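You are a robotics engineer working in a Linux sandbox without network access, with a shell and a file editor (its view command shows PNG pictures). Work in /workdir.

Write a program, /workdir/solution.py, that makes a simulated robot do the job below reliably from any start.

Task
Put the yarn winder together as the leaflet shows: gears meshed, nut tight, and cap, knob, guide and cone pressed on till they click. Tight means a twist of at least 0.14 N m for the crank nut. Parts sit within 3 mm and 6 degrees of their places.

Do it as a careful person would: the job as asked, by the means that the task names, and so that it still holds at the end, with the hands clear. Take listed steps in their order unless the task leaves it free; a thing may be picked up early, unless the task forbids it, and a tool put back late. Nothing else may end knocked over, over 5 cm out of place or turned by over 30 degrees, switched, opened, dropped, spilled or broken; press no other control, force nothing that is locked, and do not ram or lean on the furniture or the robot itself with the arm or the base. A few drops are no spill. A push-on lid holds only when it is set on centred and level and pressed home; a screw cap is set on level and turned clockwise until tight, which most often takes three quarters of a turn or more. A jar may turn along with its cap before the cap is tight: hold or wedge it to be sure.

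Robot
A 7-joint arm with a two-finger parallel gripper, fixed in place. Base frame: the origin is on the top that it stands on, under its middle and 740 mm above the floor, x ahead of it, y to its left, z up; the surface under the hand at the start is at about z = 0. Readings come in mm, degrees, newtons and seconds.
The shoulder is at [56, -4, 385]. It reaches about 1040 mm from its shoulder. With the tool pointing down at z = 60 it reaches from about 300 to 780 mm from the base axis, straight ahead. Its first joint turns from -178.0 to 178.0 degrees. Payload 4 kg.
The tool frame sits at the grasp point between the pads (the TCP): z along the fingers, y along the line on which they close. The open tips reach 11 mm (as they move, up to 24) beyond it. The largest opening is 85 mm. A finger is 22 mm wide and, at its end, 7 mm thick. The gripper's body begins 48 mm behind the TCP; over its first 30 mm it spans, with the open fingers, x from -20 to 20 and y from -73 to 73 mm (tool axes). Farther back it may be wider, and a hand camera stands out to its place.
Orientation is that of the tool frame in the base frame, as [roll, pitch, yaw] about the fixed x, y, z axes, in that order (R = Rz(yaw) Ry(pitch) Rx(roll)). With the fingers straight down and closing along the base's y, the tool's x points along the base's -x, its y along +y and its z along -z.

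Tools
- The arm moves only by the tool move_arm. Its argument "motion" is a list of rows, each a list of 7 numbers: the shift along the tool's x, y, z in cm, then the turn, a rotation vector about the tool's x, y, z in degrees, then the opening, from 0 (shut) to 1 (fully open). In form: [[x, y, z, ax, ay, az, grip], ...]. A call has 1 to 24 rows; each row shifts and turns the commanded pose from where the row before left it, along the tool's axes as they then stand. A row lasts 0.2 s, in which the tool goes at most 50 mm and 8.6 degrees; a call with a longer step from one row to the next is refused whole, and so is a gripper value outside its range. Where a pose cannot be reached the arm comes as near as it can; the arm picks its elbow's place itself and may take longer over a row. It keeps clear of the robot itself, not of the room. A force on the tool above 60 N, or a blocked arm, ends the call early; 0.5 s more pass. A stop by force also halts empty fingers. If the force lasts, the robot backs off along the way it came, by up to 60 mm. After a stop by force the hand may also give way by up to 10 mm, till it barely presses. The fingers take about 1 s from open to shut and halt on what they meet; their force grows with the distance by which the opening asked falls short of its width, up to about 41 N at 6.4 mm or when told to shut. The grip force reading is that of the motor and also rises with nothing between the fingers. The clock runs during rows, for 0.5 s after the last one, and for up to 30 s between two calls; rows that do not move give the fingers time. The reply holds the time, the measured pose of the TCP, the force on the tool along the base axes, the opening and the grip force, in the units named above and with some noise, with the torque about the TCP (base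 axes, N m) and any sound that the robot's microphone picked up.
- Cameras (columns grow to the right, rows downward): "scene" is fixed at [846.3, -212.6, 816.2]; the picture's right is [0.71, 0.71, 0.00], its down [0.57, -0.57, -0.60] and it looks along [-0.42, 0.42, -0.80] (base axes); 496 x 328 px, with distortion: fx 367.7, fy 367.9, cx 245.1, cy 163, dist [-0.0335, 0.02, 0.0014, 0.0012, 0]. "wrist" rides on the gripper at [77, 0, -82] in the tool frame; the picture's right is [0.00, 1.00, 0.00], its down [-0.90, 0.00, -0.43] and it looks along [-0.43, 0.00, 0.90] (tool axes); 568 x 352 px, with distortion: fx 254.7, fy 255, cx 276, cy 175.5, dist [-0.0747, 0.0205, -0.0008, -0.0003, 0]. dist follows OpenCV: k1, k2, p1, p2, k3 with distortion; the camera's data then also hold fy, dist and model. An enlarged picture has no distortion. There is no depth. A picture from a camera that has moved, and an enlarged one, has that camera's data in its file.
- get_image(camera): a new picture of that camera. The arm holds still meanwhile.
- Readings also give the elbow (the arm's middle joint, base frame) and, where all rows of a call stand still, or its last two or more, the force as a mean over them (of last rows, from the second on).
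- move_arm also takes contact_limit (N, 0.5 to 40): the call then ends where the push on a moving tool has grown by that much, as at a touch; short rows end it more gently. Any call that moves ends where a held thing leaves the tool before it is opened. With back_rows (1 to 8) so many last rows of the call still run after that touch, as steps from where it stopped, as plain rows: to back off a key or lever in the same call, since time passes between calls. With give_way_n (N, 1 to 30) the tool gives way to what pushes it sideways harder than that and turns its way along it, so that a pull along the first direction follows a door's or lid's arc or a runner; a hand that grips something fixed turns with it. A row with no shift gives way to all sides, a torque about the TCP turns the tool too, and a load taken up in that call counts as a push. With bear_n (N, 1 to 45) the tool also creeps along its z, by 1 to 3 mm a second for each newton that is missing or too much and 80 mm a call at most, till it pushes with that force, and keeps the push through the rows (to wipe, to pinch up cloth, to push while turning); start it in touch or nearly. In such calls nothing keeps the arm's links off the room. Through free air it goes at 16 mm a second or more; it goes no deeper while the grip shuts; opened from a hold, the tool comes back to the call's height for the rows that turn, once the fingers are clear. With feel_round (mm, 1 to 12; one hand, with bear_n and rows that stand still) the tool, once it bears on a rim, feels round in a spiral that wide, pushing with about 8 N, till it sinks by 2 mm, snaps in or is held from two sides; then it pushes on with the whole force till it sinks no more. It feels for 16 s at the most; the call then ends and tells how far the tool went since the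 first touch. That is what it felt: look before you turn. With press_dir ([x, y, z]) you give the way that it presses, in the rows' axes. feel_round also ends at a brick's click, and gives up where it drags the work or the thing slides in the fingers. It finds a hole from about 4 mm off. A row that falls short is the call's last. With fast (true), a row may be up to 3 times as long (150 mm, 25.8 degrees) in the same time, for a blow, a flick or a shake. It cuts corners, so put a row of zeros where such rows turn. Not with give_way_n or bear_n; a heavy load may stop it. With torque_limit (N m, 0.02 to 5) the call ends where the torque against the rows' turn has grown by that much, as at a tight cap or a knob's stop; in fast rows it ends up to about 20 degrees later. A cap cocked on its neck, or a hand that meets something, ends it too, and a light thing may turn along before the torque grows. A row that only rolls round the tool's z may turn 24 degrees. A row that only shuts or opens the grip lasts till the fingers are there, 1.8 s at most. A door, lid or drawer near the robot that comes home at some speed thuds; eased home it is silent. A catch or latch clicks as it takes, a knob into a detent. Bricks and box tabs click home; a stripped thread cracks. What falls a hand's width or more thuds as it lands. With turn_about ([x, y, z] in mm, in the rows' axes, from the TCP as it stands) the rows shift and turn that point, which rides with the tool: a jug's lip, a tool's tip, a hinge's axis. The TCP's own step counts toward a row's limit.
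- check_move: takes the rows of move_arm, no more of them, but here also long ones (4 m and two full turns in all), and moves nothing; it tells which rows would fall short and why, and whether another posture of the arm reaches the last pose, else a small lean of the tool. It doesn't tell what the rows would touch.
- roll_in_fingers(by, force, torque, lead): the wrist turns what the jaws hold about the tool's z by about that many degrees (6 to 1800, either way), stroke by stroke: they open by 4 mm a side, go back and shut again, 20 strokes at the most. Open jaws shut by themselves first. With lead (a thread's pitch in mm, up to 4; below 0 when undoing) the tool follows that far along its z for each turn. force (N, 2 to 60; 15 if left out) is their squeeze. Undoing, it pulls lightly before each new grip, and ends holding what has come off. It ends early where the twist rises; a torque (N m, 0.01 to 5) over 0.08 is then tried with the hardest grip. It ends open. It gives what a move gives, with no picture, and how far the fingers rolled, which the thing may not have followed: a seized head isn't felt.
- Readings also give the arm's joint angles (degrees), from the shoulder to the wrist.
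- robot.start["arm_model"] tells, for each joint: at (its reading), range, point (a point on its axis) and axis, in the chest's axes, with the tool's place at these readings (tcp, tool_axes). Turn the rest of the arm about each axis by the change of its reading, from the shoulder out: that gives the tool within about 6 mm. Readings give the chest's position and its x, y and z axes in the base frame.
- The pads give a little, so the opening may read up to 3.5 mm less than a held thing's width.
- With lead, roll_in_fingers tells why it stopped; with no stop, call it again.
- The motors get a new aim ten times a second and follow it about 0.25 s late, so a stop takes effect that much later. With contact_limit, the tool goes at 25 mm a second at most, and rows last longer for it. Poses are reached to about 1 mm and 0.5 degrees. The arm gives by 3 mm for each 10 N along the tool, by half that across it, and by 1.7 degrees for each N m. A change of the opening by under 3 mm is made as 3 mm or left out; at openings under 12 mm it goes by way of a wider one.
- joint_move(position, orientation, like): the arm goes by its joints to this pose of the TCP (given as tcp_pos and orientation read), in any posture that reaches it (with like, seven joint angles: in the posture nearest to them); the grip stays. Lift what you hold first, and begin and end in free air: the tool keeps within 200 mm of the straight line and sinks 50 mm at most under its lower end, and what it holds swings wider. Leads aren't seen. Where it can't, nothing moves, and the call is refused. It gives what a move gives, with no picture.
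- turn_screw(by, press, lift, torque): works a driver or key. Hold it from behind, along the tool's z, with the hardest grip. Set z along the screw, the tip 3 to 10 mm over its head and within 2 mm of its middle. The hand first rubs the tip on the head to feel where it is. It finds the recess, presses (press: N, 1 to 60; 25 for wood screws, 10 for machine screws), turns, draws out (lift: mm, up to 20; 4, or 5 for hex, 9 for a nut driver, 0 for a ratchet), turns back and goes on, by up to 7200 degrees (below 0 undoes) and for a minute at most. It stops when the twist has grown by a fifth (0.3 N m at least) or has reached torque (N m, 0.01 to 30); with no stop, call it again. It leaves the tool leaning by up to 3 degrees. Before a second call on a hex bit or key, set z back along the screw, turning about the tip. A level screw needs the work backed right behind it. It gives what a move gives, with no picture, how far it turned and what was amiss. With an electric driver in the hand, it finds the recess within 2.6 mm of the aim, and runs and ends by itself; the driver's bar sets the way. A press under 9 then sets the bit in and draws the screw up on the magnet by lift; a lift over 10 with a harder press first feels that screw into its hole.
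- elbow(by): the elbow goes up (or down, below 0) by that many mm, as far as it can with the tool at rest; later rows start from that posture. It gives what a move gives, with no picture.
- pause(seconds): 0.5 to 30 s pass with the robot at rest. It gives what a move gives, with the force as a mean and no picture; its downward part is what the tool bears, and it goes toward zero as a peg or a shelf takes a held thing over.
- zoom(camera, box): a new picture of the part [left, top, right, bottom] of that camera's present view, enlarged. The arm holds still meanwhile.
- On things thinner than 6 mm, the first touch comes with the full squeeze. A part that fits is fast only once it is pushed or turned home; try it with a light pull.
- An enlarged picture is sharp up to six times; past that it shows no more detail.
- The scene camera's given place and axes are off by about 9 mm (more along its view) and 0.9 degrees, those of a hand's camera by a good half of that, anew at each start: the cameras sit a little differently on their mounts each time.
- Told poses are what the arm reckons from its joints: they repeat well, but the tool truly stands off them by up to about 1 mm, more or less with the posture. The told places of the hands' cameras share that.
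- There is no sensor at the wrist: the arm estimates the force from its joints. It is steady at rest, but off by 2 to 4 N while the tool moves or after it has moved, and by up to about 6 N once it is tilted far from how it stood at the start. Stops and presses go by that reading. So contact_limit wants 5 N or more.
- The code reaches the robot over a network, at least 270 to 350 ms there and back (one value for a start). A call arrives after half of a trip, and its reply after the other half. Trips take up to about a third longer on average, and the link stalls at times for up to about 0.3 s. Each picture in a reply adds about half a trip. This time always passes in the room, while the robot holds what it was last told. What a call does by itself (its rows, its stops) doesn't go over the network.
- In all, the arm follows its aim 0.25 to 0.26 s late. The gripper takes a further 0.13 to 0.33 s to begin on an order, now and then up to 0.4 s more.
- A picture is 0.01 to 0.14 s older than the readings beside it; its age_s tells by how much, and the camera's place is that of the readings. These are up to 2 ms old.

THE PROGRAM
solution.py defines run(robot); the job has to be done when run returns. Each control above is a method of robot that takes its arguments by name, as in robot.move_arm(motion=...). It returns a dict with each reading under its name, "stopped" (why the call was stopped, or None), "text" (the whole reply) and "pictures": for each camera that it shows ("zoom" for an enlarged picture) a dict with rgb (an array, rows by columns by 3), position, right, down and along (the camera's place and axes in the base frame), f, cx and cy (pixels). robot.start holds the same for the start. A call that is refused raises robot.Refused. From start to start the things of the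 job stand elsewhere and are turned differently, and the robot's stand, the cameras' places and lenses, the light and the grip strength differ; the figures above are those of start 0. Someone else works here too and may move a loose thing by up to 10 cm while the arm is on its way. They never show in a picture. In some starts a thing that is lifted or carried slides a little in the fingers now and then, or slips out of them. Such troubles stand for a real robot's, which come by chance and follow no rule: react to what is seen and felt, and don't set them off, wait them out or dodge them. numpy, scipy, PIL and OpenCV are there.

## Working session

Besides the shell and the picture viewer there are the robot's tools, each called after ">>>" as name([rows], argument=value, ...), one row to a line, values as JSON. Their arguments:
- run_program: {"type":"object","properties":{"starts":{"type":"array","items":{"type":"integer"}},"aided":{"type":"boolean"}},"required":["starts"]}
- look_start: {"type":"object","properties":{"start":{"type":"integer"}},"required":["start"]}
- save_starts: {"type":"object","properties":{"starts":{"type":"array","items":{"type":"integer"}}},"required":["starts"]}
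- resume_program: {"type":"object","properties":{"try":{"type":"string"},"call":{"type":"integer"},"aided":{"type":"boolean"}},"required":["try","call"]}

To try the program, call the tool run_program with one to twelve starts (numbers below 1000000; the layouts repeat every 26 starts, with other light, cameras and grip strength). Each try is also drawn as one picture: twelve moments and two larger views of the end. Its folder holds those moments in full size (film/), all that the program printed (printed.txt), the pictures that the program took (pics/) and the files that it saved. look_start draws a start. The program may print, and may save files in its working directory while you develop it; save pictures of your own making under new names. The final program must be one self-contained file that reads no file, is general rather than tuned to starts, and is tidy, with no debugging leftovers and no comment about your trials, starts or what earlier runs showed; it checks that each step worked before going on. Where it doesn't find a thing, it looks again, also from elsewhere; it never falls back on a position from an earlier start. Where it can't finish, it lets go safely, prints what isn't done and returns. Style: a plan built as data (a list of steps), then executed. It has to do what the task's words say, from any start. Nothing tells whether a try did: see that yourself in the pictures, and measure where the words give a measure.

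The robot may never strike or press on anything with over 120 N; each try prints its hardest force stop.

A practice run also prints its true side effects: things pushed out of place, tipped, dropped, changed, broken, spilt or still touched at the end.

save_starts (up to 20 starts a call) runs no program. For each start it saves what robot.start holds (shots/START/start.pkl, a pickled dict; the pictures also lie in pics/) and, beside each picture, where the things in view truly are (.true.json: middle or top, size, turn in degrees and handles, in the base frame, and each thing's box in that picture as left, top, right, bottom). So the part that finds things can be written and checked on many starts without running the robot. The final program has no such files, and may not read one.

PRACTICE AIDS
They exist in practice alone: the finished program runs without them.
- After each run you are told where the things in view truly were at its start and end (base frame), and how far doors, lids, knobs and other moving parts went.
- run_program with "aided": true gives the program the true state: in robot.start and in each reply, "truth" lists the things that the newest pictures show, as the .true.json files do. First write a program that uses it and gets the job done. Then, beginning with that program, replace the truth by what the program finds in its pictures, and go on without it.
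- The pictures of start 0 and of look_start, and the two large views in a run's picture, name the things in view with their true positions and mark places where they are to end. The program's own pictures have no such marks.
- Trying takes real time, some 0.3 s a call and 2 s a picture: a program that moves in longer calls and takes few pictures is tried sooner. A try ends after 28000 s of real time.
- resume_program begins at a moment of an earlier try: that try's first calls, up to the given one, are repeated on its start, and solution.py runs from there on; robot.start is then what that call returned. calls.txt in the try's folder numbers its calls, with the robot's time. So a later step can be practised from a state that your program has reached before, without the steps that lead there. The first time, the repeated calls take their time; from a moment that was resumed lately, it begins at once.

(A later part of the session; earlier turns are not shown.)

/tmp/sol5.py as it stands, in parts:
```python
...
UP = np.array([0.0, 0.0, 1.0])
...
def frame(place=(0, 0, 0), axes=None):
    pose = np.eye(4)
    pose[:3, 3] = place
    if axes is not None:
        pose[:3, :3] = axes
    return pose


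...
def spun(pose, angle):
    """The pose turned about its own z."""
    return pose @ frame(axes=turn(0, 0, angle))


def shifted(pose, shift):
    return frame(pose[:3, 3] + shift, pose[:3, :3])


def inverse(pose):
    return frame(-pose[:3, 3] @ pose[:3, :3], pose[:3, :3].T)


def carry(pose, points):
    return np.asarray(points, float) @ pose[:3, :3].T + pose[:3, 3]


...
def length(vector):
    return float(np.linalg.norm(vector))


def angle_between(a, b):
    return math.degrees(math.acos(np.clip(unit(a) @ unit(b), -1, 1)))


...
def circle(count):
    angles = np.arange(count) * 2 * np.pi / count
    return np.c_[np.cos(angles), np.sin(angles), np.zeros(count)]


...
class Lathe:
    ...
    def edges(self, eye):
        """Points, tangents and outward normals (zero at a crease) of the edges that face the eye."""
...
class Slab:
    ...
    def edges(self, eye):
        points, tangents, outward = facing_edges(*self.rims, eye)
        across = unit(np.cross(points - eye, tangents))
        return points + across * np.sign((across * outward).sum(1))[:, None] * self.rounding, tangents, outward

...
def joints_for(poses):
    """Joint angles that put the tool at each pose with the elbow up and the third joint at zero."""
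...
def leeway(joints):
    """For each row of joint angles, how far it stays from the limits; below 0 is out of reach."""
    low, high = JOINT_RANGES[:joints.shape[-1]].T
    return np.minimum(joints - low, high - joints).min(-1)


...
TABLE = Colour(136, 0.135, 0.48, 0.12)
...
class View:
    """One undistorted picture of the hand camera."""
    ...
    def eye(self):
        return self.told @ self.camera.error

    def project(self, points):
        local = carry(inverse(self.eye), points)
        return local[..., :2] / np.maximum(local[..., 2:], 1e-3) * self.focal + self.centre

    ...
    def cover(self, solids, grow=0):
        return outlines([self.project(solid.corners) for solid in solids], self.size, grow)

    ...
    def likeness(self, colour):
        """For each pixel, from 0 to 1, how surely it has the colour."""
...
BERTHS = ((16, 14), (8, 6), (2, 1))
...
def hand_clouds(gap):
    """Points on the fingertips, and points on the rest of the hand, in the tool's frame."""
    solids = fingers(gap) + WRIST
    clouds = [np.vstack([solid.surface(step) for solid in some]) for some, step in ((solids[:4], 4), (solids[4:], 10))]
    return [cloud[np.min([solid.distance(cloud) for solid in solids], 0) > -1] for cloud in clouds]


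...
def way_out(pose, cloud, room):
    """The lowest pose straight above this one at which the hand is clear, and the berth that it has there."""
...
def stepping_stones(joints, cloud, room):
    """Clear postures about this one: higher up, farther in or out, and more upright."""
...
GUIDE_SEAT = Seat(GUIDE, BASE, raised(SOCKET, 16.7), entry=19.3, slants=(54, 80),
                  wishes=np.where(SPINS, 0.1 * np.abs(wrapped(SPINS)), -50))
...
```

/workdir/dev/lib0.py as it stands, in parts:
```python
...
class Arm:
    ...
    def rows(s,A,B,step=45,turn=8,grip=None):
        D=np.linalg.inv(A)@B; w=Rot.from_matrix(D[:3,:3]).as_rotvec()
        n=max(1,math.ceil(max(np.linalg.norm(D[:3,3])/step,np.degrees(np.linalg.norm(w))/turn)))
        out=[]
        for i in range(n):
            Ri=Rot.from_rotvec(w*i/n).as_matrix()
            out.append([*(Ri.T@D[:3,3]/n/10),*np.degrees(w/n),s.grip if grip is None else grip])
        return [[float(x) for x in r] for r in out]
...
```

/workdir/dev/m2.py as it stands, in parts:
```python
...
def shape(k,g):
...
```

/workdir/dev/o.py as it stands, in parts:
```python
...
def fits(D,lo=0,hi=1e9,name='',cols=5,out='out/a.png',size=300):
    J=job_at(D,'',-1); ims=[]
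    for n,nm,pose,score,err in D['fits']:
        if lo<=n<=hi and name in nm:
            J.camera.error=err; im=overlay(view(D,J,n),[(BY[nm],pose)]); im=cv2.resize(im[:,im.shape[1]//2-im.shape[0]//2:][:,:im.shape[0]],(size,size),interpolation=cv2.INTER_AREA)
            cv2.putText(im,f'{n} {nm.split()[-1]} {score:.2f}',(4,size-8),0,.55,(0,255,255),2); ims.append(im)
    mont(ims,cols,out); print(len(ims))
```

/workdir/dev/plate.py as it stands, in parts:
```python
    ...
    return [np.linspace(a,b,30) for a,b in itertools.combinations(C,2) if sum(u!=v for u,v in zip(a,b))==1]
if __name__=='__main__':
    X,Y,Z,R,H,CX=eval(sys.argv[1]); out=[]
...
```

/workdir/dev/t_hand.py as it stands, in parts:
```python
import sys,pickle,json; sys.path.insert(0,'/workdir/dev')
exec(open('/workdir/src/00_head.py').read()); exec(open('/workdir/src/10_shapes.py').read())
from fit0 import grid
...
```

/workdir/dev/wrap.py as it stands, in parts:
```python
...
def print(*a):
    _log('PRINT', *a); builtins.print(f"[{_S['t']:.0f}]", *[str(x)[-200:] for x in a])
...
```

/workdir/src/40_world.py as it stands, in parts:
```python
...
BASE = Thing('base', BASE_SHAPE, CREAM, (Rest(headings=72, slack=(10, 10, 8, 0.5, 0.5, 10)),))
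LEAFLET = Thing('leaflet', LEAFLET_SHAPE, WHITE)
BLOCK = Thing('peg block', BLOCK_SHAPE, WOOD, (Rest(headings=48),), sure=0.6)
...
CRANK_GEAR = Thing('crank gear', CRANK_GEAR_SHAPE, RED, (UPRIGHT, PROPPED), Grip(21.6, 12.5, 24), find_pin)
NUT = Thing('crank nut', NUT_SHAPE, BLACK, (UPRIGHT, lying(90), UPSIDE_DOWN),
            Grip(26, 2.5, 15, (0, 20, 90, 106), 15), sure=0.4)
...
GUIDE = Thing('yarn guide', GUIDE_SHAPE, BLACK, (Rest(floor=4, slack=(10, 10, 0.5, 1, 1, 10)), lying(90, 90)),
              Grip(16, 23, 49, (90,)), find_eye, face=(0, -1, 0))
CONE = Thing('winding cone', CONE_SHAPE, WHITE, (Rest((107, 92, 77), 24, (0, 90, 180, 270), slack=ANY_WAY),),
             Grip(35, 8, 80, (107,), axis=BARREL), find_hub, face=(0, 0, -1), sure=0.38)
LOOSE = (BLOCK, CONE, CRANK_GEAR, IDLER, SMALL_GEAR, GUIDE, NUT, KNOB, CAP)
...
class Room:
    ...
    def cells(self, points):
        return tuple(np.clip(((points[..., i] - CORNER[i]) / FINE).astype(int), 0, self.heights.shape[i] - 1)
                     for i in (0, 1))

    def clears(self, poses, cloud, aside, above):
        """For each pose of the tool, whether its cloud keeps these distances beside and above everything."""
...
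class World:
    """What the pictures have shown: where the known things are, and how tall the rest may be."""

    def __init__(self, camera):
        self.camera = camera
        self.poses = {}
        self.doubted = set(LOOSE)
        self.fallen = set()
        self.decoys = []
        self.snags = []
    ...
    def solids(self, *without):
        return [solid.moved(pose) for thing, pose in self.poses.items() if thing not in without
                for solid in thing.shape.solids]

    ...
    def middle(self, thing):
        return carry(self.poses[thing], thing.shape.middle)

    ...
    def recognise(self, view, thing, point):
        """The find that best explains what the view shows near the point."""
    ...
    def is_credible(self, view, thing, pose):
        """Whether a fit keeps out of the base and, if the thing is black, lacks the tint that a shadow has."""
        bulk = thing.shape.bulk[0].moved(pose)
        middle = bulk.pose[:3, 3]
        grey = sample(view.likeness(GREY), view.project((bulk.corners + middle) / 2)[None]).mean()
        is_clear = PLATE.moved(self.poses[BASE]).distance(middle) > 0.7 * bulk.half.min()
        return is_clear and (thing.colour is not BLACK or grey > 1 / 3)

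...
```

```bash
cd /workdir; for f in $(grep -l "guide slipped" runs/*/printed.txt); do d=$(dirname $f); echo "$d drop=$(grep -c '_DROPPED' $d/solution.py) $(grep -B1 'guide slipped' $d/log.txt 2>/dev/null | grep -v PRINT | sed 's/.*F \[/F [/' | cut -c1-150 | tr '\n' ';')"; done; echo; echo natural slips; for f in $(grep -l "slipped" runs/*/log.txt); do d=$(dirname $f); [ $(grep -c '_DROPPED' $d/solution.py) = 0 ] && grep -B1 "slipped" $f | sed 's/.*F \[/F [/' | cut -c1-170 | sed "s|^|$d |"; done | grep -v -- '--$' | tail -60
```

```text
runs/034_start181 drop=4 F [-0.3 -2.2  0.1] g 4.0  ;
runs/035_start190 drop=4 F [-2.1  0.1 -2.5] g 0.0 [ 94  54  -1 131  74  47 169] ['stopped: the held thing left the tool; the commanded pose is now the measured one'];
runs/041_start1004 drop=0 F [ 0.2  1.8 -0.1] g 0.0 [13 58 -4 77  0 33 65] ['stopped: the held thing left the tool; the commanded pose is now the measured one'];
runs/042_start1019 drop=0 
runs/042_start1023 drop=0 
runs/047_start1038 drop=0 F [-0.3 -1.6  0.2] g 0.0 [-32  46  -7 125  58  44 173] ['stopped: the held thing left the tool; the commanded pose is now the measured one'];
runs/060_start562 drop=4 F [ 1.6  4.2 -2.4] g 4.0  ;
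runs/060_start567 drop=4 F [-2.8  1.5  1.3] g 4.3  ;
runs/060_start570 drop=4 F [0.  0.6 0.4] g 3.6  ;
runs/060_start576 drop=4 F [ 0.6  2.9 -0.2] g 0.0  ;
runs/060_start584 drop=4 F [ 0.8  0.3 -1.1] g 0.0  ;

natural slips
runs/023_start21 F [ 1.5  0.7 -0.8] g 0.0 [ 12  37   0 126  -2  17 -20] ['stopped: the held thing left the tool; the commanded pose is now the measured one']
runs/023_start21 [ 611.7 #229] PRINT press on the knob: the crank knob slipped out of the fingers
runs/024_start24 F [1.1 0.7 0.8] g 0.0 [-76  74   4  30 -27  80  62] ['heard: thud', 'stopped: the held thing left the tool; the commanded pose is now the measured one']
runs/024_start24 [ 710.0 #261] PRINT press on the knob: the crank knob slipped out of the fingers
runs/030_start85 F [0.1 0.  0.2] g 0.0 [ 23  43   3  94  -2  42 -92] ['stopped: the held thing left the tool; the commanded pose is now the measured one']
runs/030_start85 [ 247.4 #137] PRINT mesh the crank gear: the crank gear slipped out of the fingers
runs/031_start137 F [ 0.9 -0.8  0.2] g 0.0 [ 28  61   1  76  20  27 -35] ['stopped: the held thing left the tool; the commanded pose is now the measured one']
runs/031_start137 [ 187.3 #92] PRINT mesh the idler gear: the idler gear slipped out of the fingers
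runs/031_start137 F [-2.1 -1.5  1. ] g 0.0 [ 19  64   2  59  -1  56 -82] ['stopped: the held thing left the tool; the commanded pose is now the measured one']
runs/031_start137 [ 231.7 #113] PRINT mesh the idler gear: the idler gear slipped out of the fingers
runs/031_start141 F [ 1.8  0.5 -1.2] g 0.0 [ 59  51   0 101   0  28 -32] ['stopped: the held thing left the tool; the commanded pose is now the measured one']
runs/031_start141 [ 207.9 #110] PRINT mesh the crank gear: the crank gear slipped out of the fingers
runs/031_start153 F [-2.5  1.5  0.9] g 0.0 [ 26  45   0 138  -7  -2 -42] ['stopped: the held thing left the tool; the commanded pose is now the measured one']
runs/031_start153 [ 218.4 #114] PRINT mesh the crank gear: the crank gear slipped out of the fingers
runs/031_start156 F [-0.1 -1.8  0.3] g 0.0 [ 24  68   2  49  17  62 -90] ['stopped: the held thing left the tool; the commanded pose is now the measured one']
runs/031_start156 [ 545.1 #182] PRINT press on the cap: the axle cap slipped out of the fingers
runs/031_start160 F [ 0.5  1.3 -1.2] g 7.3 [ 70  49   0  96   0  35 -31] ['heard: thud', 'stopped: the held thing left the tool; the commanded pose is now the measured one']
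runs/031_start160 [ 620.5 #216] PRINT press on the knob: the crank knob slipped out of the fingers
runs/031_start160 F [-0.3  1.3 -0.9] g 0.0 [  75   50    0   84   -5   47 -102] ['stopped: the held thing left the tool; the commanded pose is now the measured one']
runs/031_start160 [ 685.7 #240] PRINT press on the knob: the crank knob slipped out of the fingers
runs/031_start160 F [3.  0.5 0.9] g 0.0 [ 24  44  -4 138  62 -22   9] ['stopped: the held thing left the tool; the commanded pose is now the measured one']
runs/031_start160 [ 753.6 #266] PRINT press on the knob: the crank knob slipped out of the fingers
runs/031_start160 F [ 1.8  0.9 -0.5] g 0.0 [ -1  65  -1  68 -37  61  31] ['stopped: the held thing left the tool; the commanded pose is now the measured one']
runs/031_start160 [ 970.6 #364] PRINT press on the cone: the winding cone slipped out of the fingers
runs/032_start156 F [-2.3 -1.1 -1.2] g 0.0 [  24   72    1   56   33   70 -124] ['stopped: the held thing left the tool; the commanded pose is now the measured one']
runs/032_start156 [ 710.3 #239] PRINT press on the cap: the axle cap slipped out of the fingers
runs/033_start164 F [ 1.  -0.5  1.9] g 0.0 [ 32  44   0 126  -2  10  -8] ['stopped: the held thing left the tool; the commanded pose is now the measured one']
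runs/033_start164 [ 262.5 #131] PRINT mesh the crank gear: the crank gear slipped out of the fingers
runs/033_start174 F [-0.7  1.6  2.4] g 0.0 [ 47  46  -1 103   1  31   4] ['stopped: the held thing left the tool; the commanded pose is now the measured one']
runs/033_start174 [ 200.3 #95] PRINT put on the small gear: the small gear slipped out of the fingers
runs/037_start209 F [0.3 1.2 0. ] g 0.0 [ 19  32   6 116  13  37  72] ['heard: thud', 'stopped: the held thing left the tool; the commanded pose is now the measured one']
runs/037_start209 [ 831.9 #326] PRINT press on the cone: the winding cone slipped out of the fingers
runs/039_start236 F [0.6 0.3 0.6] g 0.0 [ 51  40   1 104  -1  35 132] ['stopped: the held thing left the tool; the commanded pose is now the measured one']
runs/039_start236 [ 427.9 #213] PRINT mesh the idler gear: the idler gear slipped out of the fingers
runs/041_start1004 F [ 1.5  1.7 -0.7] g 0.0 [ 66  36   7 132  13  24 -65] ['stopped: the held thing left the tool; the commanded pose is now the measured one']
runs/041_start1004 [ 251.7 #121] PRINT mesh the crank gear: the crank gear slipped out of the fingers
runs/041_start1004 F [ 0.2  1.8 -0.1] g 0.0 [13 58 -4 77  0 33 65] ['stopped: the held thing left the tool; the commanded pose is now the measured one']
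runs/041_start1004 [ 738.1 #267] PRINT press in the guide: the yarn guide slipped out of the fingers
runs/044_start258 F [-2.5  0.9 -0.6] g 0.0 [-13  48   1 114  -1  18   0] ['stopped: the held thing left the tool; the commanded pose is now the measured one']
runs/044_start258 [ 373.6 #172] PRINT mesh the crank gear: the crank gear slipped out of the fingers
runs/044_start258 F [ 2.3 -0.5 -0.3] g 0.0 [-82  86   9  24 -49  57 -90] ['stopped: the held thing left the tool; the commanded pose is now the measured one']
runs/044_start258 [ 746.6 #269] PRINT press on the knob: the crank knob slipped out of the fingers
runs/044_start259 F [-1.2  1.5  1.1] g 0.0 [12 59 -1 58  1 62 90] ['heard: thud', 'stopped: the held thing left the tool; the commanded pose is now the measured one']
runs/044_start259 [ 890.6 #342] PRINT press on the cone: the winding cone slipped out of the fingers
runs/047_start1038 F [-0.6 -1.6 -0.5] g 0.0 [  -4   51    1  101   18   40 -144] ['stopped: the held thing left the tool; the commanded pose is now the measured one']
runs/047_start1038 [ 364.8 #176] PRINT mesh the crank gear: the crank gear slipped out of the fingers
runs/047_start1038 F [-0.3 -1.6  0.2] g 0.0 [-32  46  -7 125  58  44 173] ['stopped: the held thing left the tool; the commanded pose is now the measured one']
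runs/047_start1038 [ 872.5 #318] PRINT press in the guide: the yarn guide slipped out of the fingers
runs/047_start1041 F [-1.9  1.2  6.2] g 0.0 [ 19  48   1 112  36  28  44] ['stopped: the held thing left the tool; the commanded pose is now the measured one']
runs/047_start1041 [ 526.9 #173] PRINT press on the cap: the winding cone slipped out of the fingers
runs/047_start1047 F [-0.3  2.9 -2. ] g 0.0 [ 12  68   0  56 -14  50  42] ['stopped: the held thing left the tool; the commanded pose is now the measured one']
runs/047_start1047 [ 194.0 #103] PRINT mesh the idler gear: the idler gear slipped out of the fingers
runs/049_start317 F [0.4 0.1 1.6] g 0.0 [ 58  45   0 112   1  23 -16] ['stopped: the held thing left the tool; the commanded pose is now the measured one']
runs/049_start317 [ 283.6 #155] PRINT mesh the crank gear: the crank gear slipped out of the fingers
runs/053_start546 F [-0.7 -1.4 -0.6] g 0.0 [ 84  35  -3 105   3  44  91] ['stopped: the held thing left the tool; the commanded pose is now the measured one']
runs/053_start546 [ 274.4 #139] PRINT mesh the idler gear: the idler gear slipped out of the fingers
```

```bash
cd /workdir; cat src/20_arm.py; grep -h "slipped" runs/0[45]*/printed.txt | sed 's/.*the \(.*\) slipped.*/\1/' | sort | uniq -c
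```

```text
# ------------------------------------------------------------------------------------------ arm

SHOULDER = np.array([60.0, 0.0, 384.8])
UPPER_ARM, FOREARM, HAND = 420.7, 314.3, 309.5
ELBOW_OFFSET = np.array([0, 12.5, 0])
JOINT_RANGES = np.array([(-120, 120), (0, 115), (-90, 90), (14, 143), (-175, 175), (-113, 113), (-170, 170)])
DOWN = np.diag([1.0, -1.0, -1.0])
WIDEST = 85.0
GIVE = np.array([0.15, 0.15, 0.3])


def reach_for(poses):
    """The swing and lean of the upper arm and the bend of the elbow, in radians, that bring the wrist to each pose."""
    wrist = poses[:, :3, 3] - HAND * poses[:, :3, 2] - SHOULDER
    bend = np.arccos(np.clip(((wrist ** 2).sum(1) - UPPER_ARM ** 2 - FOREARM ** 2) / (2 * UPPER_ARM * FOREARM), -1, 1))
    lean = (np.arctan2(np.hypot(wrist[:, 0], wrist[:, 1]), wrist[:, 2])
            - np.arctan2(FOREARM * np.sin(bend), UPPER_ARM + FOREARM * np.cos(bend)))
    return np.arctan2(wrist[:, 1], wrist[:, 0]), lean, bend


def elbows_for(poses):
    swing, lean, _ = reach_for(poses)
    return SHOULDER + UPPER_ARM * np.c_[np.sin(lean) * np.cos(swing), np.sin(lean) * np.sin(swing), np.cos(lean)]


def joints_for(poses):
    """Joint angles that put the tool at each pose with the elbow up and the third joint at zero."""
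    poses = np.reshape(poses, (-1, 4, 4))
    swing, lean, bend = reach_for(poses)
    forearm = Rotation.from_euler('ZY', np.c_[swing, lean + bend])
    along = forearm.apply(poses[:, :3, 2], inverse=True)
    roll = np.arctan(-along[:, 1] / (along[:, 0] + 1e-9)) * (np.abs(along[:, 1]) > 0.02)
    pitch = np.arctan2(along[:, 0] * np.cos(roll) - along[:, 1] * np.sin(roll), along[:, 2])
    across = (forearm * Rotation.from_euler('ZY', np.c_[-roll, pitch])).apply(poses[:, :3, 0], inverse=True)
    return np.degrees(np.c_[swing, lean, 0 * lean, bend, roll, pitch, np.arctan2(across[:, 1], -across[:, 0])])


def poses_at(joints):
    """The tool's pose for each row of joint angles."""
    swing, lean, twist, bend, roll, pitch, spin = np.radians(np.reshape(joints, (-1, 7))).T
    upper = Rotation.from_euler('ZYZ', np.c_[swing, lean, -twist])
    forearm = upper * Rotation.from_euler('YZ', np.c_[bend, -roll])
    poses = np.tile(np.eye(4), (len(swing), 1, 1))
    poses[:, :3, :3] = (forearm * Rotation.from_euler('YZ', np.c_[pitch, np.pi - spin])).as_matrix()
    elbow = upper.apply(UP * UPPER_ARM + ELBOW_OFFSET) - Rotation.from_rotvec(np.outer(swing, UP)).apply(ELBOW_OFFSET)
    poses[:, :3, 3] = SHOULDER + elbow + forearm.apply(UP * FOREARM) + HAND * poses[:, :3, 2]
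    return poses


def leeway(joints):
    """For each row of joint angles, how far it stays from the limits; below 0 is out of reach."""
    low, high = JOINT_RANGES[:joints.shape[-1]].T
    return np.minimum(joints - low, high - joints).min(-1)


class Arm:
    """The robot's controls in terms of poses. `pose` is where the tool is, `aim` where it is told to be."""

    def __init__(self, robot):
        self.robot = robot
        self.clicks = 0
        self.note(robot.start)
        self.aim, self.opening = self.pose, min(self.gap, WIDEST)

    def note(self, reply):
        self.pose = frame(reply['tcp_pos'], Rotation.from_euler('xyz', reply['orientation'], degrees=True).as_matrix())
        self.gap, self.joints = reply['finger_gap'], np.array(reply['joint angles'])
        self.force, self.text = np.array(reply['force']), reply['text']
        self.clicks += sum(row.startswith('heard') and ('snap' in row or 'click' in row)
                           for row in self.text.splitlines())

    def call(self, control, **arguments):
        try:
            reply = getattr(self.robot, control)(**arguments)
        except self.robot.Refused as refusal:
            raise Setback(f'{control} was refused: {refusal}') from None
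        if 'tcp_pos' in reply:
            self.note(reply)
        return reply

    def give(self, force):
        """How far the tool gives way to the force."""
        axes = self.pose[:3, :3]
        return axes @ (GIVE * (force @ axes))

    def follow(self, poses, rest=1, **options):
        """Moves through the poses and rests for some rows. Tells whether something stopped it."""
        poses = np.array([*poses, *[[self.aim, *poses][-1]] * rest])
        for some in np.array_split(poses, math.ceil(len(poses) / 24)):
            steps = [inverse(before) @ after for before, after in zip([self.aim, *some], some)]
            rows = [np.r_[step[:3, 3] / 10, turn_of(step[:3, :3]), self.opening / WIDEST].tolist() for step in steps]
            stopped = self.call('move_arm', motion=rows, **options)['stopped']
            fell_short = 'out of reach' in self.text
            if stopped or fell_short:
                self.aim = self.pose
                if fell_short:
                    self.swing(self.pose, self.joints)
                return True
            self.aim = some[-1]
        return False

    def go(self, *poses):
        """Goes straight to each of the poses in turn. Tells whether something stopped it."""
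        return self.follow([between for a, b in zip([self.aim, *poses], poses) for between in line(a, b)])

    def slide(self, shift, step=30.0, rest=1):
        """Shifts the aim by at most `step` mm a row. Tells whether something stopped it."""
        return self.follow(line(self.aim, shifted(self.aim, shift), step), rest)

    def feel(self, pose, force, step=2.5):
        """Goes slowly towards the pose. Tells whether it ended at a touch."""
        start = self.aim
        touched = self.follow(line(start, pose, step, 3.0), rest=0, contact_limit=force)
        if touched:
            way = unit((pose - start)[:3, 3])
            self.aim = shifted(start, way * (way @ (self.pose - start)[:3, 3]))
        return touched

    def bear(self, force, idle):
        """Shifts the aim so that the hand presses straight down with the force; `idle` is the reading in free air."""
        self.slide(self.give(self.force - idle - UP * force), 1.5, rest=2)

    def creep(self, poses, force, idle, **options):
        """Moves through the poses while it creeps down to keep up the force."""
        stopped = self.follow(poses, rest=3, bear_n=force, press_dir=(-self.aim[2, :3]).tolist(), **options)
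        self.aim = self.pose if stopped else shifted(self.pose, -self.give(self.force - idle))

    def screw(self, angle, twist, pitch):
        """Turns what stands between the fingers by up to the angle. Tells whether the twist was reached."""
        self.call('roll_in_fingers', by=angle, force=30, torque=twist, lead=pitch)
        self.aim, self.opening = self.pose, self.gap
        return 'twist' in self.text

    def jaws(self, opening):
        self.opening = float(min(opening, WIDEST))
        self.follow([])

    def swing(self, pose, joints):
        """Goes by the joints to the pose, in this posture. Tells whether something stopped it."""
        angles = Rotation.from_matrix(pose[:3, :3]).as_euler('xyz', degrees=True)
        stopped = self.call('joint_move', position=pose[:3, 3].tolist(), orientation=angles.tolist(),
                            like=joints.tolist())['stopped']
        self.aim = self.pose if stopped else pose
        return bool(stopped)
      2 axle cap
      8 crank gear
      3 crank knob
     10 idler gear
      3 small gear
      7 winding cone
      4 yarn guide
```

```bash
cd /workdir; cat > dev/k6.py <<'E'
import sys,pickle,types
sys.path.insert(0,'/workdir'); import numpy as np, cv2, importlib.util
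exec(''.join(open(f'/workdir/src/{f}').read() for f in sorted(__import__('os').listdir('/workdir/src')) if f.endswith('.py')))
np.set_printoptions(suppress=True,precision=2,linewidth=200)
def load(run):
    L=pickle.load(open(f'/workdir/runs/{run}/log.pkl','rb')); L['ok']=[c for c in L['calls'] if not isinstance(c[2],str)]; return L
def view(L,n):
    C=L['ckpt'][-1]; r=L['ok'][n-1][2]
    return View(r['pictures']['zoom'],types.SimpleNamespace(place=C['cam']['place'],error=C['error'],grey=C['grey']),r.get('finger_gap',0))
def draw(L,n,thing,poses):
    v=view(L,n); im=np.ascontiguousarray(L['ok'][n-1][2]['pictures']['zoom']['rgb'][...,::-1]).copy()
    for pose,col in zip(poses,((0,255,0),(0,0,255),(255,255,0))):
        pts=carry(pose,thing.shape.edges(carry(inverse(pose),v.eye[:3,3]))[0])
        for p in v.project(pts): cv2.circle(im,tuple(int(x) for x in p),1,col,-1)
    cv2.putText(im,str(n),(5,20),0,0.7,(0,255,255),2)
    return im
if __name__=='__main__':
    L=load('060_start579'); ims=[]
    for n,name,pose,score,err in L['fits']:
        if name=='crank nut' and n in (170,173,175,234,238,266,293,297): ims.append(draw(L,n,NUT,[pose]))
    cv2.imwrite('/tmp/m1.png',cv2.resize(np.vstack([np.hstack(ims[:4]),np.hstack(ims[4:8])]),None,fx=0.7,fy=0.7,interpolation=cv2.INTER_AREA))
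E
python3 dev/k6.py
```

```text
(no output)
```

View /tmp/m1.png

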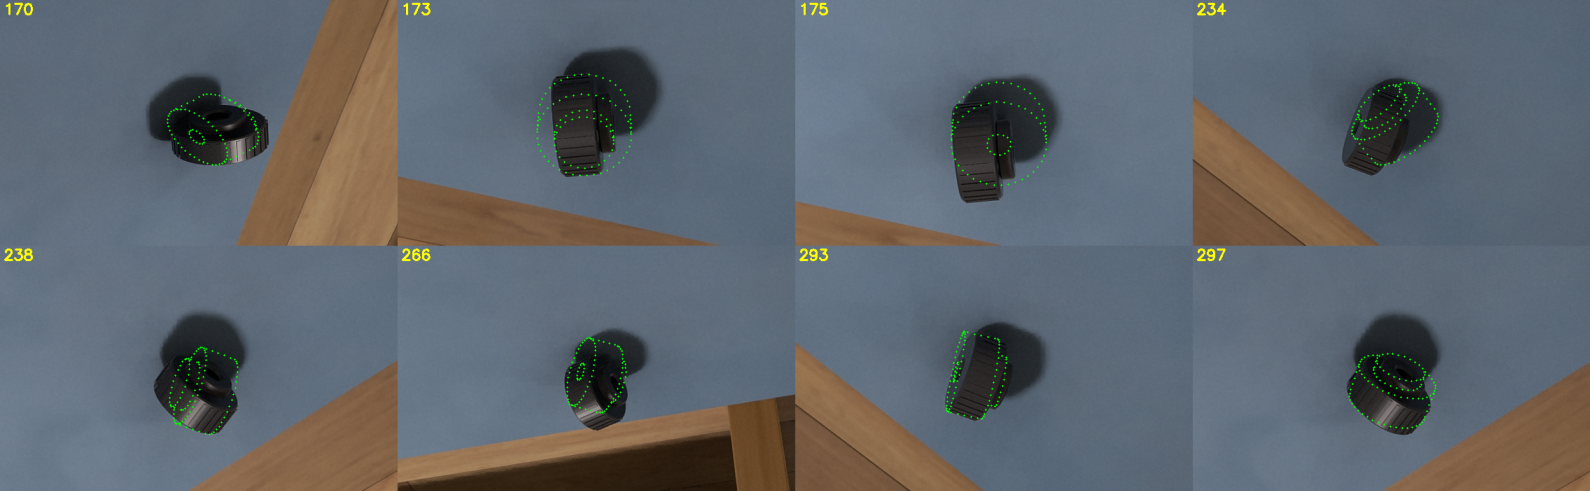

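```bash
cd /workdir; cat > dev/k7.py <<'E'
# gather portraits of black things with truth and world
import sys,glob; sys.path.insert(0,'dev')
from k6 import *
out=[]
for f in sorted(glob.glob('/workdir/runs/0[3-6]*/log.pkl')):
    run=f.split('/')[-2]; L=load(run)
    if len(L.get('ckpt',[]))<3 or L['n']!=len(L['ok']): continue
    C=L['ckpt'][-1]; fits={}
    for n,name,pose,score,err in L['fits']:
        if name in('yarn guide','crank nut'): fits[n]=(name,pose,score)
    for i,(ctl,k,r) in enumerate(L['ok']):
        n=i+1
        if n in fits and ctl=='zoom':
            name=fits[n][0]; t=[t for t in r.get('truth') or [] if t['name']==name]
            if not t or t[0]['centre'][2]>75 or (name=='crank nut' and t[0]['centre'][2]>32): continue
            v=view(L,n); c=np.array(t[0]['centre'],float); px=v.project(c)
            if length(px-np.array(v.size[::-1])/2)>110: continue
            K=[K for K in L['ckpt'] if K['call']<=n][-1]
            out.append(dict(run=run,n=n,name=name,pic=r['pictures']['zoom'],gap=r.get('finger_gap',0),err=C['error'],grey=C['grey'],place=C['cam']['place'],truth=t[0],base=C['poses']['base'],block=C['poses'].get('peg block')))
pickle.dump(out,open('/tmp/blacks.pkl','wb'))
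import collections; print(collections.Counter((o['name'],o['truth']['tilt']>30) for o in out))
E
python3 dev/k7.py
cat > dev/k8.py <<'E'
import sys,collections; sys.path.insert(0,'dev')
from k6 import *
import k6
mode=sys.argv[1]
object.__setattr__(GUIDE,'settle',None)
if 'e' in mode:
    def evidence(self, view, thing):
        like = view.likeness(thing.colour)
        evidence = view.likeness(replace(thing.colour, gloss=0)) - (1 - like) * (0.3 + 0.7 * view.likeness(TABLE))
        evidence[view.cover(view.hand + self.solids(thing, BASE, BLOCK), 2)] = -0.1
        return evidence
    World.evidence=evidence
if 'h' in mode:
    old=View.likeness
    View.likeness=lambda s,c:(old(s,c)+old(s,replace(c,gloss=0)))/2 if c.gloss else old(s,c)
if 'z' in mode:
    old=View.likeness
    View.likeness=lambda s,c:old(s,replace(c,gloss=0))
G=pickle.load(open('/tmp/blacks.pkl','rb')); res=collections.defaultdict(list); rng=np.random.default_rng(0); rows=[]
for j,g in enumerate(G):
    th=GUIDE if g['name']=='yarn guide' else NUT; t=g['truth']; ly=t['tilt']>30
    noise=rng.normal(0,2,3)*(1,1,0)
    if not ly and j%2: continue
    cam=types.SimpleNamespace(place=g['place'],error=g['err'],grey=g['grey']); v=View(g['pic'],cam,g['gap'])
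    w=World(cam); w.poses={BASE:g['base']}; w.doubted={th}
    if th is GUIDE:
        if g['block'] is None: continue
        w.poses[BLOCK]=g['block']
    if ly or (th is NUT and t['centre'][2]>12): w.fallen.add(th)
    c=np.array(t['centre'],float)
    f=w.recognise(v,th,c+noise)
    e=length(carry(f.pose,th.shape.middle)-c) if f.pose is not None else 99
    dt=abs(angle_between(f.pose[:3,2],UP)-t['tilt']) if f.pose is not None else 99
    ok=f.score>th.sure and w.is_credible(v,th,f.pose)
    res[g['name'],ly].append(('good' if e<(4 if th is NUT else 6) and dt<15 else 'wrong') if ok else 'miss')
    rows.append((g['run'],g['n'],g['name'],ly,f.score,e,res[g['name'],ly][-1]))
for k,r in res.items(): print(mode,k,dict(collections.Counter(r)),np.round(np.mean([x[4] for x in rows if (x[2],x[3])==k]),3))
pickle.dump(rows,open(f'/tmp/k8_{mode}.pkl','wb'))
E
(time python3 dev/k8.py o & python3 dev/k8.py e; wait) 2>&1; (python3 dev/k8.py h & python3 dev/k8.py z; wait) 2>&1
```

```text
Counter({('crank nut', False): 300, ('yarn guide', False): 269, ('yarn guide', True): 40, ('crank nut', True): 37})
e ('yarn guide', False) {'good': 135} 0.504
e ('crank nut', False) {'good': 142, 'miss': 7, 'wrong': 1} 0.63
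e ('crank nut', True) {'good': 26, 'miss': 9, 'wrong': 2} 0.521
e ('yarn guide', True) {'good': 14, 'wrong': 13, 'miss': 13} 0.344
o ('yarn guide', False) {'good': 135} 0.504
o ('crank nut', False) {'good': 147, 'miss': 2, 'wrong': 1} 0.648
o ('crank nut', True) {'good': 22, 'miss': 12, 'wrong': 3} 0.515
o ('yarn guide', True) {'miss': 13, 'wrong': 15, 'good': 12} 0.352

real	0m49.057s
user	0m47.630s
sys	0m0.738s
h ('yarn guide', False) {'good': 135} 0.502
h ('crank nut', False) {'good': 142, 'miss': 7, 'wrong': 1} 0.592
h ('crank nut', True) {'good': 21, 'miss': 13, 'wrong': 3} 0.471
h ('yarn guide', True) {'good': 18, 'miss': 13, 'wrong': 9} 0.344
z ('yarn guide', False) {'good': 135} 0.501
z ('crank nut', False) {'good': 129, 'miss': 21} 0.507
z ('crank nut', True) {'good': 15, 'miss': 21, 'wrong': 1} 0.311
z ('yarn guide', True) {'miss': 23, 'good': 10, 'wrong': 7} 0.271
```

```bash
cd /workdir; python3 - <<'E'
import pickle
R={m:pickle.load(open(f'/tmp/k8_{m}.pkl','rb')) for m in 'oeh'}
for i,r in enumerate(R['o']):
    if r[3] and (r[2]=='yarn guide' or any(R[m][i][6]!='good' for m in 'oe')): print(r[0],r[1],r[2][-5:],' | '.join(f"{R[m][i][4]:.2f} {R[m][i][5]:5.1f} {R[m][i][6]:5}" for m in 'oeh'))
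E
```

```text
034_start180 334 k nut 0.53   0.6 good  | 0.30  12.7 miss  | 0.30   6.4 miss 
034_start181 414 guide 0.26   4.3 miss  | 0.35   0.4 good  | 0.37   0.8 good 
034_start181 419 guide 0.48   6.3 wrong | 0.48   6.3 wrong | 0.59   4.7 good 
034_start181 511 guide 0.25  12.2 miss  | 0.25  12.2 miss  | 0.24  12.2 miss 
034_start181 515 guide 0.33  15.4 wrong | 0.33  15.4 wrong | 0.33  15.4 wrong
034_start181 519 guide 0.21  65.9 miss  | 0.21  65.9 miss  | 0.21  65.9 miss 
034_start181 523 guide 0.24  57.6 miss  | 0.24  57.6 miss  | 0.22  57.5 miss 
034_start183 186 k nut 0.50   3.7 good  | 0.41  13.0 wrong | 0.41  13.1 wrong
034_start183 192 k nut 0.19   2.0 miss  | 0.18   2.6 miss  | 0.18   3.4 miss 
034_start183 248 k nut 0.50   5.1 wrong | 0.37   7.8 miss  | 0.37  13.0 miss 
034_start183 252 k nut 0.26   9.6 miss  | 0.22   4.3 miss  | 0.21   6.2 miss 
034_start183 308 k nut 0.40   2.6 miss  | 0.44   3.4 miss  | 0.39   3.4 miss 
035_start188 151 k nut 0.50   2.9 wrong | 0.50   2.9 wrong | 0.46   2.9 wrong
035_start188 155 k nut 0.54   4.3 wrong | 0.35  11.2 miss  | 0.31  11.4 miss 
035_start188 175 k nut 0.70   1.1 good  | 0.39   2.6 miss  | 0.36   6.0 miss 
035_start188 179 k nut 0.43   8.8 miss  | 0.43   8.8 miss  | 0.39   8.8 miss 
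035_start190 328 guide 0.39   3.6 good  | 0.39   3.6 good  | 0.42   1.0 good 
035_start190 331 guide 0.36   1.0 good  | 0.39   1.7 good  | 0.41   1.2 good 
035_start190 335 guide 0.27  88.8 miss  | 0.27  88.8 miss  | 0.25  88.7 miss 
041_start1004 271 guide 0.45   1.2 good  | 0.45   1.2 good  | 0.40   1.3 good 
041_start1004 275 guide 0.29   7.0 miss  | 0.29   7.0 miss  | 0.31  60.8 wrong
041_start1004 280 guide 0.33  55.3 wrong | 0.33  55.3 wrong | 0.33  55.7 wrong
041_start1004 297 guide 0.41   1.7 good  | 0.41   1.7 good  | 0.39   0.5 good 
041_start1004 303 guide 0.34   3.5 good  | 0.38   0.3 good  | 0.30  67.1 wrong
047_start1038 324 guide 0.44  61.2 wrong | 0.39  60.9 wrong | 0.48  61.0 wrong
047_start1038 329 guide 0.30  10.3 miss  | 0.30  10.3 miss  | 0.32   3.9 good 
047_start1038 374 guide 0.33  15.0 wrong | 0.33  15.0 wrong | 0.32  15.1 wrong
047_start1038 381 guide 0.35   8.2 wrong | 0.35   8.2 wrong | 0.39   8.6 wrong
047_start1038 385 guide 0.35  13.3 wrong | 0.33  14.1 wrong | 0.30  60.1 miss 
047_start1038 390 guide 0.41   4.1 good  | 0.41   4.1 good  | 0.37   4.5 good 
047_start1038 406 guide 0.30  61.9 miss  | 0.29  57.7 miss  | 0.35   2.4 good 
047_start1038 411 guide 0.31  57.5 wrong | 0.26  57.9 miss  | 0.24  67.3 miss 
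060_start562 210 k nut 0.71   0.5 miss  | 0.48   2.1 good  | 0.40   1.9 good 
060_start562 331 guide 0.43   1.5 good  | 0.43   1.5 good  | 0.43   1.5 good 
060_start562 335 guide 0.34   8.1 wrong | 0.34   8.1 wrong | 0.33   7.9 wrong
060_start562 340 guide 0.27  69.1 miss  | 0.28  56.4 miss  | 0.28  56.6 miss 
060_start570 381 guide 0.40   7.7 wrong | 0.35  74.9 wrong | 0.30  72.3 miss 
060_start570 386 guide 0.30   8.1 miss  | 0.30   8.1 miss  | 0.30   4.6 good 
060_start570 392 guide 0.27 108.5 miss  | 0.22 123.7 miss  | 0.22 126.2 miss 
060_start576 354 guide 0.41   1.2 good  | 0.41   1.2 good  | 0.39   1.5 good 
060_start576 363 guide 0.51   7.4 wrong | 0.49   2.3 good  | 0.45   1.6 good 
060_start576 380 guide 0.34   6.6 wrong | 0.34   6.6 wrong | 0.40   1.5 good 
060_start576 385 guide 0.29  62.8 miss  | 0.30 390.7 wrong | 0.48   1.9 good 
060_start576 397 guide 0.43   2.1 good  | 0.43   2.1 good  | 0.38   2.2 good 
060_start576 402 guide 0.46   5.2 good  | 0.46   3.2 good  | 0.38   3.5 good 
060_start576 407 guide 0.41   4.0 good  | 0.30  72.9 wrong | 0.29  77.4 miss 
060_start579 173 k nut 0.35   7.6 miss  | 0.64   0.7 good  | 0.59   0.7 good 
060_start579 175 k nut 0.34   7.1 miss  | 0.61   0.4 good  | 0.57   0.5 good 
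060_start579 234 k nut 0.36   6.1 miss  | 0.52   0.5 good  | 0.31   1.3 miss 
060_start579 238 k nut 0.39   5.8 miss  | 0.66   0.3 good  | 0.57   0.2 good 
060_start579 266 k nut 0.37   8.5 miss  | 0.64   0.7 good  | 0.56   0.7 good 
060_start579 293 k nut 0.35   1.4 miss  | 0.36   1.5 miss  | 0.35   1.5 miss 
060_start579 297 k nut 0.39   1.5 miss  | 0.66   0.1 good  | 0.58   0.3 good 
060_start584 332 guide 0.37   9.4 wrong | 0.37   9.4 wrong | 0.32  63.9 wrong
060_start584 336 guide 0.40   8.9 wrong | 0.29   9.7 miss  | 0.25  10.2 miss 
060_start584 341 guide 0.36   6.3 wrong | 0.31   5.3 good  | 0.27   4.8 miss 
060_start584 348 guide 0.26  60.7 miss  | 0.15  69.5 miss  | 0.15  69.5 miss 
060_start584 353 guide 0.42   2.6 good  | 0.54   3.6 good  | 0.58   3.5 good 
```

```bash
cd /workdir; cat > dev/k9.py <<'E'
import sys; sys.path.insert(0,'dev')
from k6 import *
L=load('060_start570'); C=L['ckpt'][-1]; print(C['title'],C['call'])
BY={t.name:t for t in (*LOOSE,BASE,LEAFLET)}
cam=types.SimpleNamespace(place=C['cam']['place'],error=C['error'],grey=C['grey'])
w=World(cam); w.poses={BY[n]:p for n,p in C['poses'].items()}; w.unknown=C['unknown'].astype(np.float32)
w.poses[GUIDE]=spun(w.poses[BASE]@GUIDE_SEAT.place,0)
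w.poses[CONE]=shifted(w.poses[CONE],np.array([453,-100,28])-w.middle(CONE))
r=L['ok'][406][2]; joints=np.array(r['joint angles']); pose=frame(r['tcp_pos'],Rotation.from_euler('xyz',r['orientation'],degrees=True).as_matrix())
print(joints,pose[:3,3],joints_for(pose),leeway(joints_for(pose)))
room=w.room(); cloud=np.vstack(hand_clouds(45))
for b in BERTHS: print(b,room.clears(pose[None],cloud,*b))
ups=np.array([shifted(pose,UP*k) for k in range(0,105,10)])
print(joints_for(ups)); print([room.clears(ups,cloud,a+6,b+3) for a,b in BERTHS])
print(way_out(pose,cloud,room)); print(stepping_stones(joints,cloud,room).round())
pts=carry(pose,cloud); h=room.grown[16][room.cells(pts)]; bad=pts[pts[:,2]<h+14]; print(len(bad),bad.min(0) if len(bad) else '',bad.max(0) if len(bad) else '')
for n in range(396,402): print(n,L['ok'][n-1][2]['joint angles'],L['ok'][n-1][2]['tcp_pos'])
E
python3 dev/k9.py
```

```text
press in the guide 287
[ 16.   74.6  -5.8 134.6 -93.6 -63.1 -33.5] [ 295.2 -183.6   84.3] [[ 21.46  74.21   0.   134.77  85.47  56.38 147.05]] [8.23]
(16, 14) [ True]
(8, 6) [ True]
(2, 1) [ True]
[[ 21.46  74.21   0.   134.77  85.47  56.38 147.05]
 [ 21.46  72.51   0.   135.73  84.98  56.44 147.94]
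 [ 21.46  70.77   0.   136.64  84.43  56.52 148.93]
 [ 21.46  68.99   0.   137.5   83.83  56.62 150.03]
 [ 21.46  67.16   0.   138.31  83.16  56.73 151.24]
 [ 21.46  65.29   0.   139.07  82.44  56.87 152.56]
 [ 21.46  63.38   0.   139.77  81.66  57.04 153.99]
 [ 21.46  61.42   0.   140.42  80.82  57.24 155.54]
 [ 21.46  59.41   0.   141.    79.92  57.48 157.2 ]
 [ 21.46  57.36   0.   141.52  78.97  57.76 158.98]
 [ 21.46  55.27   0.   141.98  77.96  58.08 160.87]]
[array([ True,  True,  True,  True,  True,  True,  True,  True,  True,  True,  True]), array([ True,  True,  True,  True,  True,  True,  True,  True,  True,  True,  True]), array([ True,  True,  True,  True,  True,  True,  True,  True,  True,  True,  True])]
(array([[  -0.  ,   -1.  ,    0.  ,  295.2 ],
       [  -0.45,    0.  ,   -0.89, -183.6 ],
       [   0.89,   -0.  ,   -0.45,   84.3 ],
       [   0.  ,    0.  ,    0.  ,    1.  ]]), (16, 14))
[[  34.   73.    0.  141.   77.   49.  142.]
 [  21.   71.    0.  137.   85.   57. -167.]
 [ -38.   36.    0.  134.    0.    9.  -52.]
 [  -0.   66.    0.  120.  -87.  -63.   -6.]
 [ -18.   46.    0.  121.   87.   30. -156.]
 [ -38.   44.    0.  106.    0.   30.  -52.]
 [  34.   69.    0.  143.   75.   50.  145.]
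 [  21.   66.    0.  139.   83.   57. -167.]
 [ -38.   32.    0.  134.    0.   15.  -52.]
 [  -0.   62.    0.  121.  -88.  -63.   -4.]
 [ -18.   43.    0.  121.   81.   30. -148.]
 [ -38.   41.    0.  106.    0.   33.  -52.]
 [ -38.   21.    0.  143.    0.   16.  -52.]
 [  21.   59.    0.  141.   80.   58. -167.]
 [ -38.   25.    0.  132.    0.   22.  -52.]
 [  -0.   56.    0.  123.   90.   63. -167.]
 [ -18.   37.    0.  121.   71.   32. -138.]
 [ -38.   37.    0.  104.    0.   38.  -52.]
 [ -38.   12.    0.  139.    0.   30.  -52.]
 [  21.   49.    0.  143.   75.   59. -167.]
 [  -6.   20.    0.  143.   69.   34. -149.]
 [ -38.   17.    0.  129.    0.   33.  -52.]
 [  11.   48.    0.  137.   81.   62. -167.]
 [ -12.   24.    0.  134.   67.   34. -139.]
 [ -38.   23.    0.  119.    0.   38.  -52.]
 [  -0.   48.    0.  124.   86.   63. -167.]
 [ -18.   30.    0.  119.   59.   35. -123.]
 [ -38.   32.    0.  102.    0.   46.  -52.]
 [ -38.    1.    0.  131.    0.   48.  -52.]
 [  21.   33.    0.  143.   67.   65. -167.]
 [  -6.    7.    0.  137.   49.   44. -123.]
 [ -38.    9.    0.  123.    0.   49.  -52.]
 [  11.   34.    0.  136.   75.   65. -167.]
 [ -12.   13.    0.  129.   49.   43. -117.]
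 [ -38.   16.    0.  113.    0.   51.  -52.]
 [  -0.   37.    0.  124.   81.   65. -159.]
 [ -18.   22.    0.  115.   47.   43. -107.]
 [ -38.   26.    0.   97.    0.   57.  -52.]
 [  34.   14.    0.  142.   49.   78. -160.]
 [  21.   16.    0.  138.   60.   74. -156.]
 [ -38.    2.    0.  113.    0.   65.  -52.]
 [  11.   19.    0.  132.   68.   71. -151.]
 [ -12.    4.    0.  120.   38.   55. -101.]
 [ -38.   10.    0.  104.    0.   66.  -52.]
 [  -0.   25.    0.  121.   74.   68. -143.]
 [ -18.   14.    0.  107.   38.   54.  -94.]
 [ -38.   21.    0.   88.    0.   71.  -52.]]
0  
396 [-69.9, 53.0, 6.0, 115.9, 72.3, 23.3, 15.1] [40.3, -439.8, 54.1]
397 [-57.7, 40.0, 2.7, 127.3, 37.1, 18.8, -15.8] [166.3, -316.5, 98.6]
398 [-45.3, 27.0, -0.4, 138.5, 0.5, 14.3, -45.4] [252.4, -190.1, 146.0]
399 [-17.1, 45.5, 1.0, 140.5, -40.1, -23.0, -39.8] [349.2, -177.2, 74.7]
400 [12.9, 64.1, 3.4, 142.3, -85.8, -58.2, -30.1] [295.0, -232.5, 145.8]
401 [9.6, 72.7, -0.7, 138.3, -83.7, -62.7, -35.1] [295.6, -232.5, 100.2]
```

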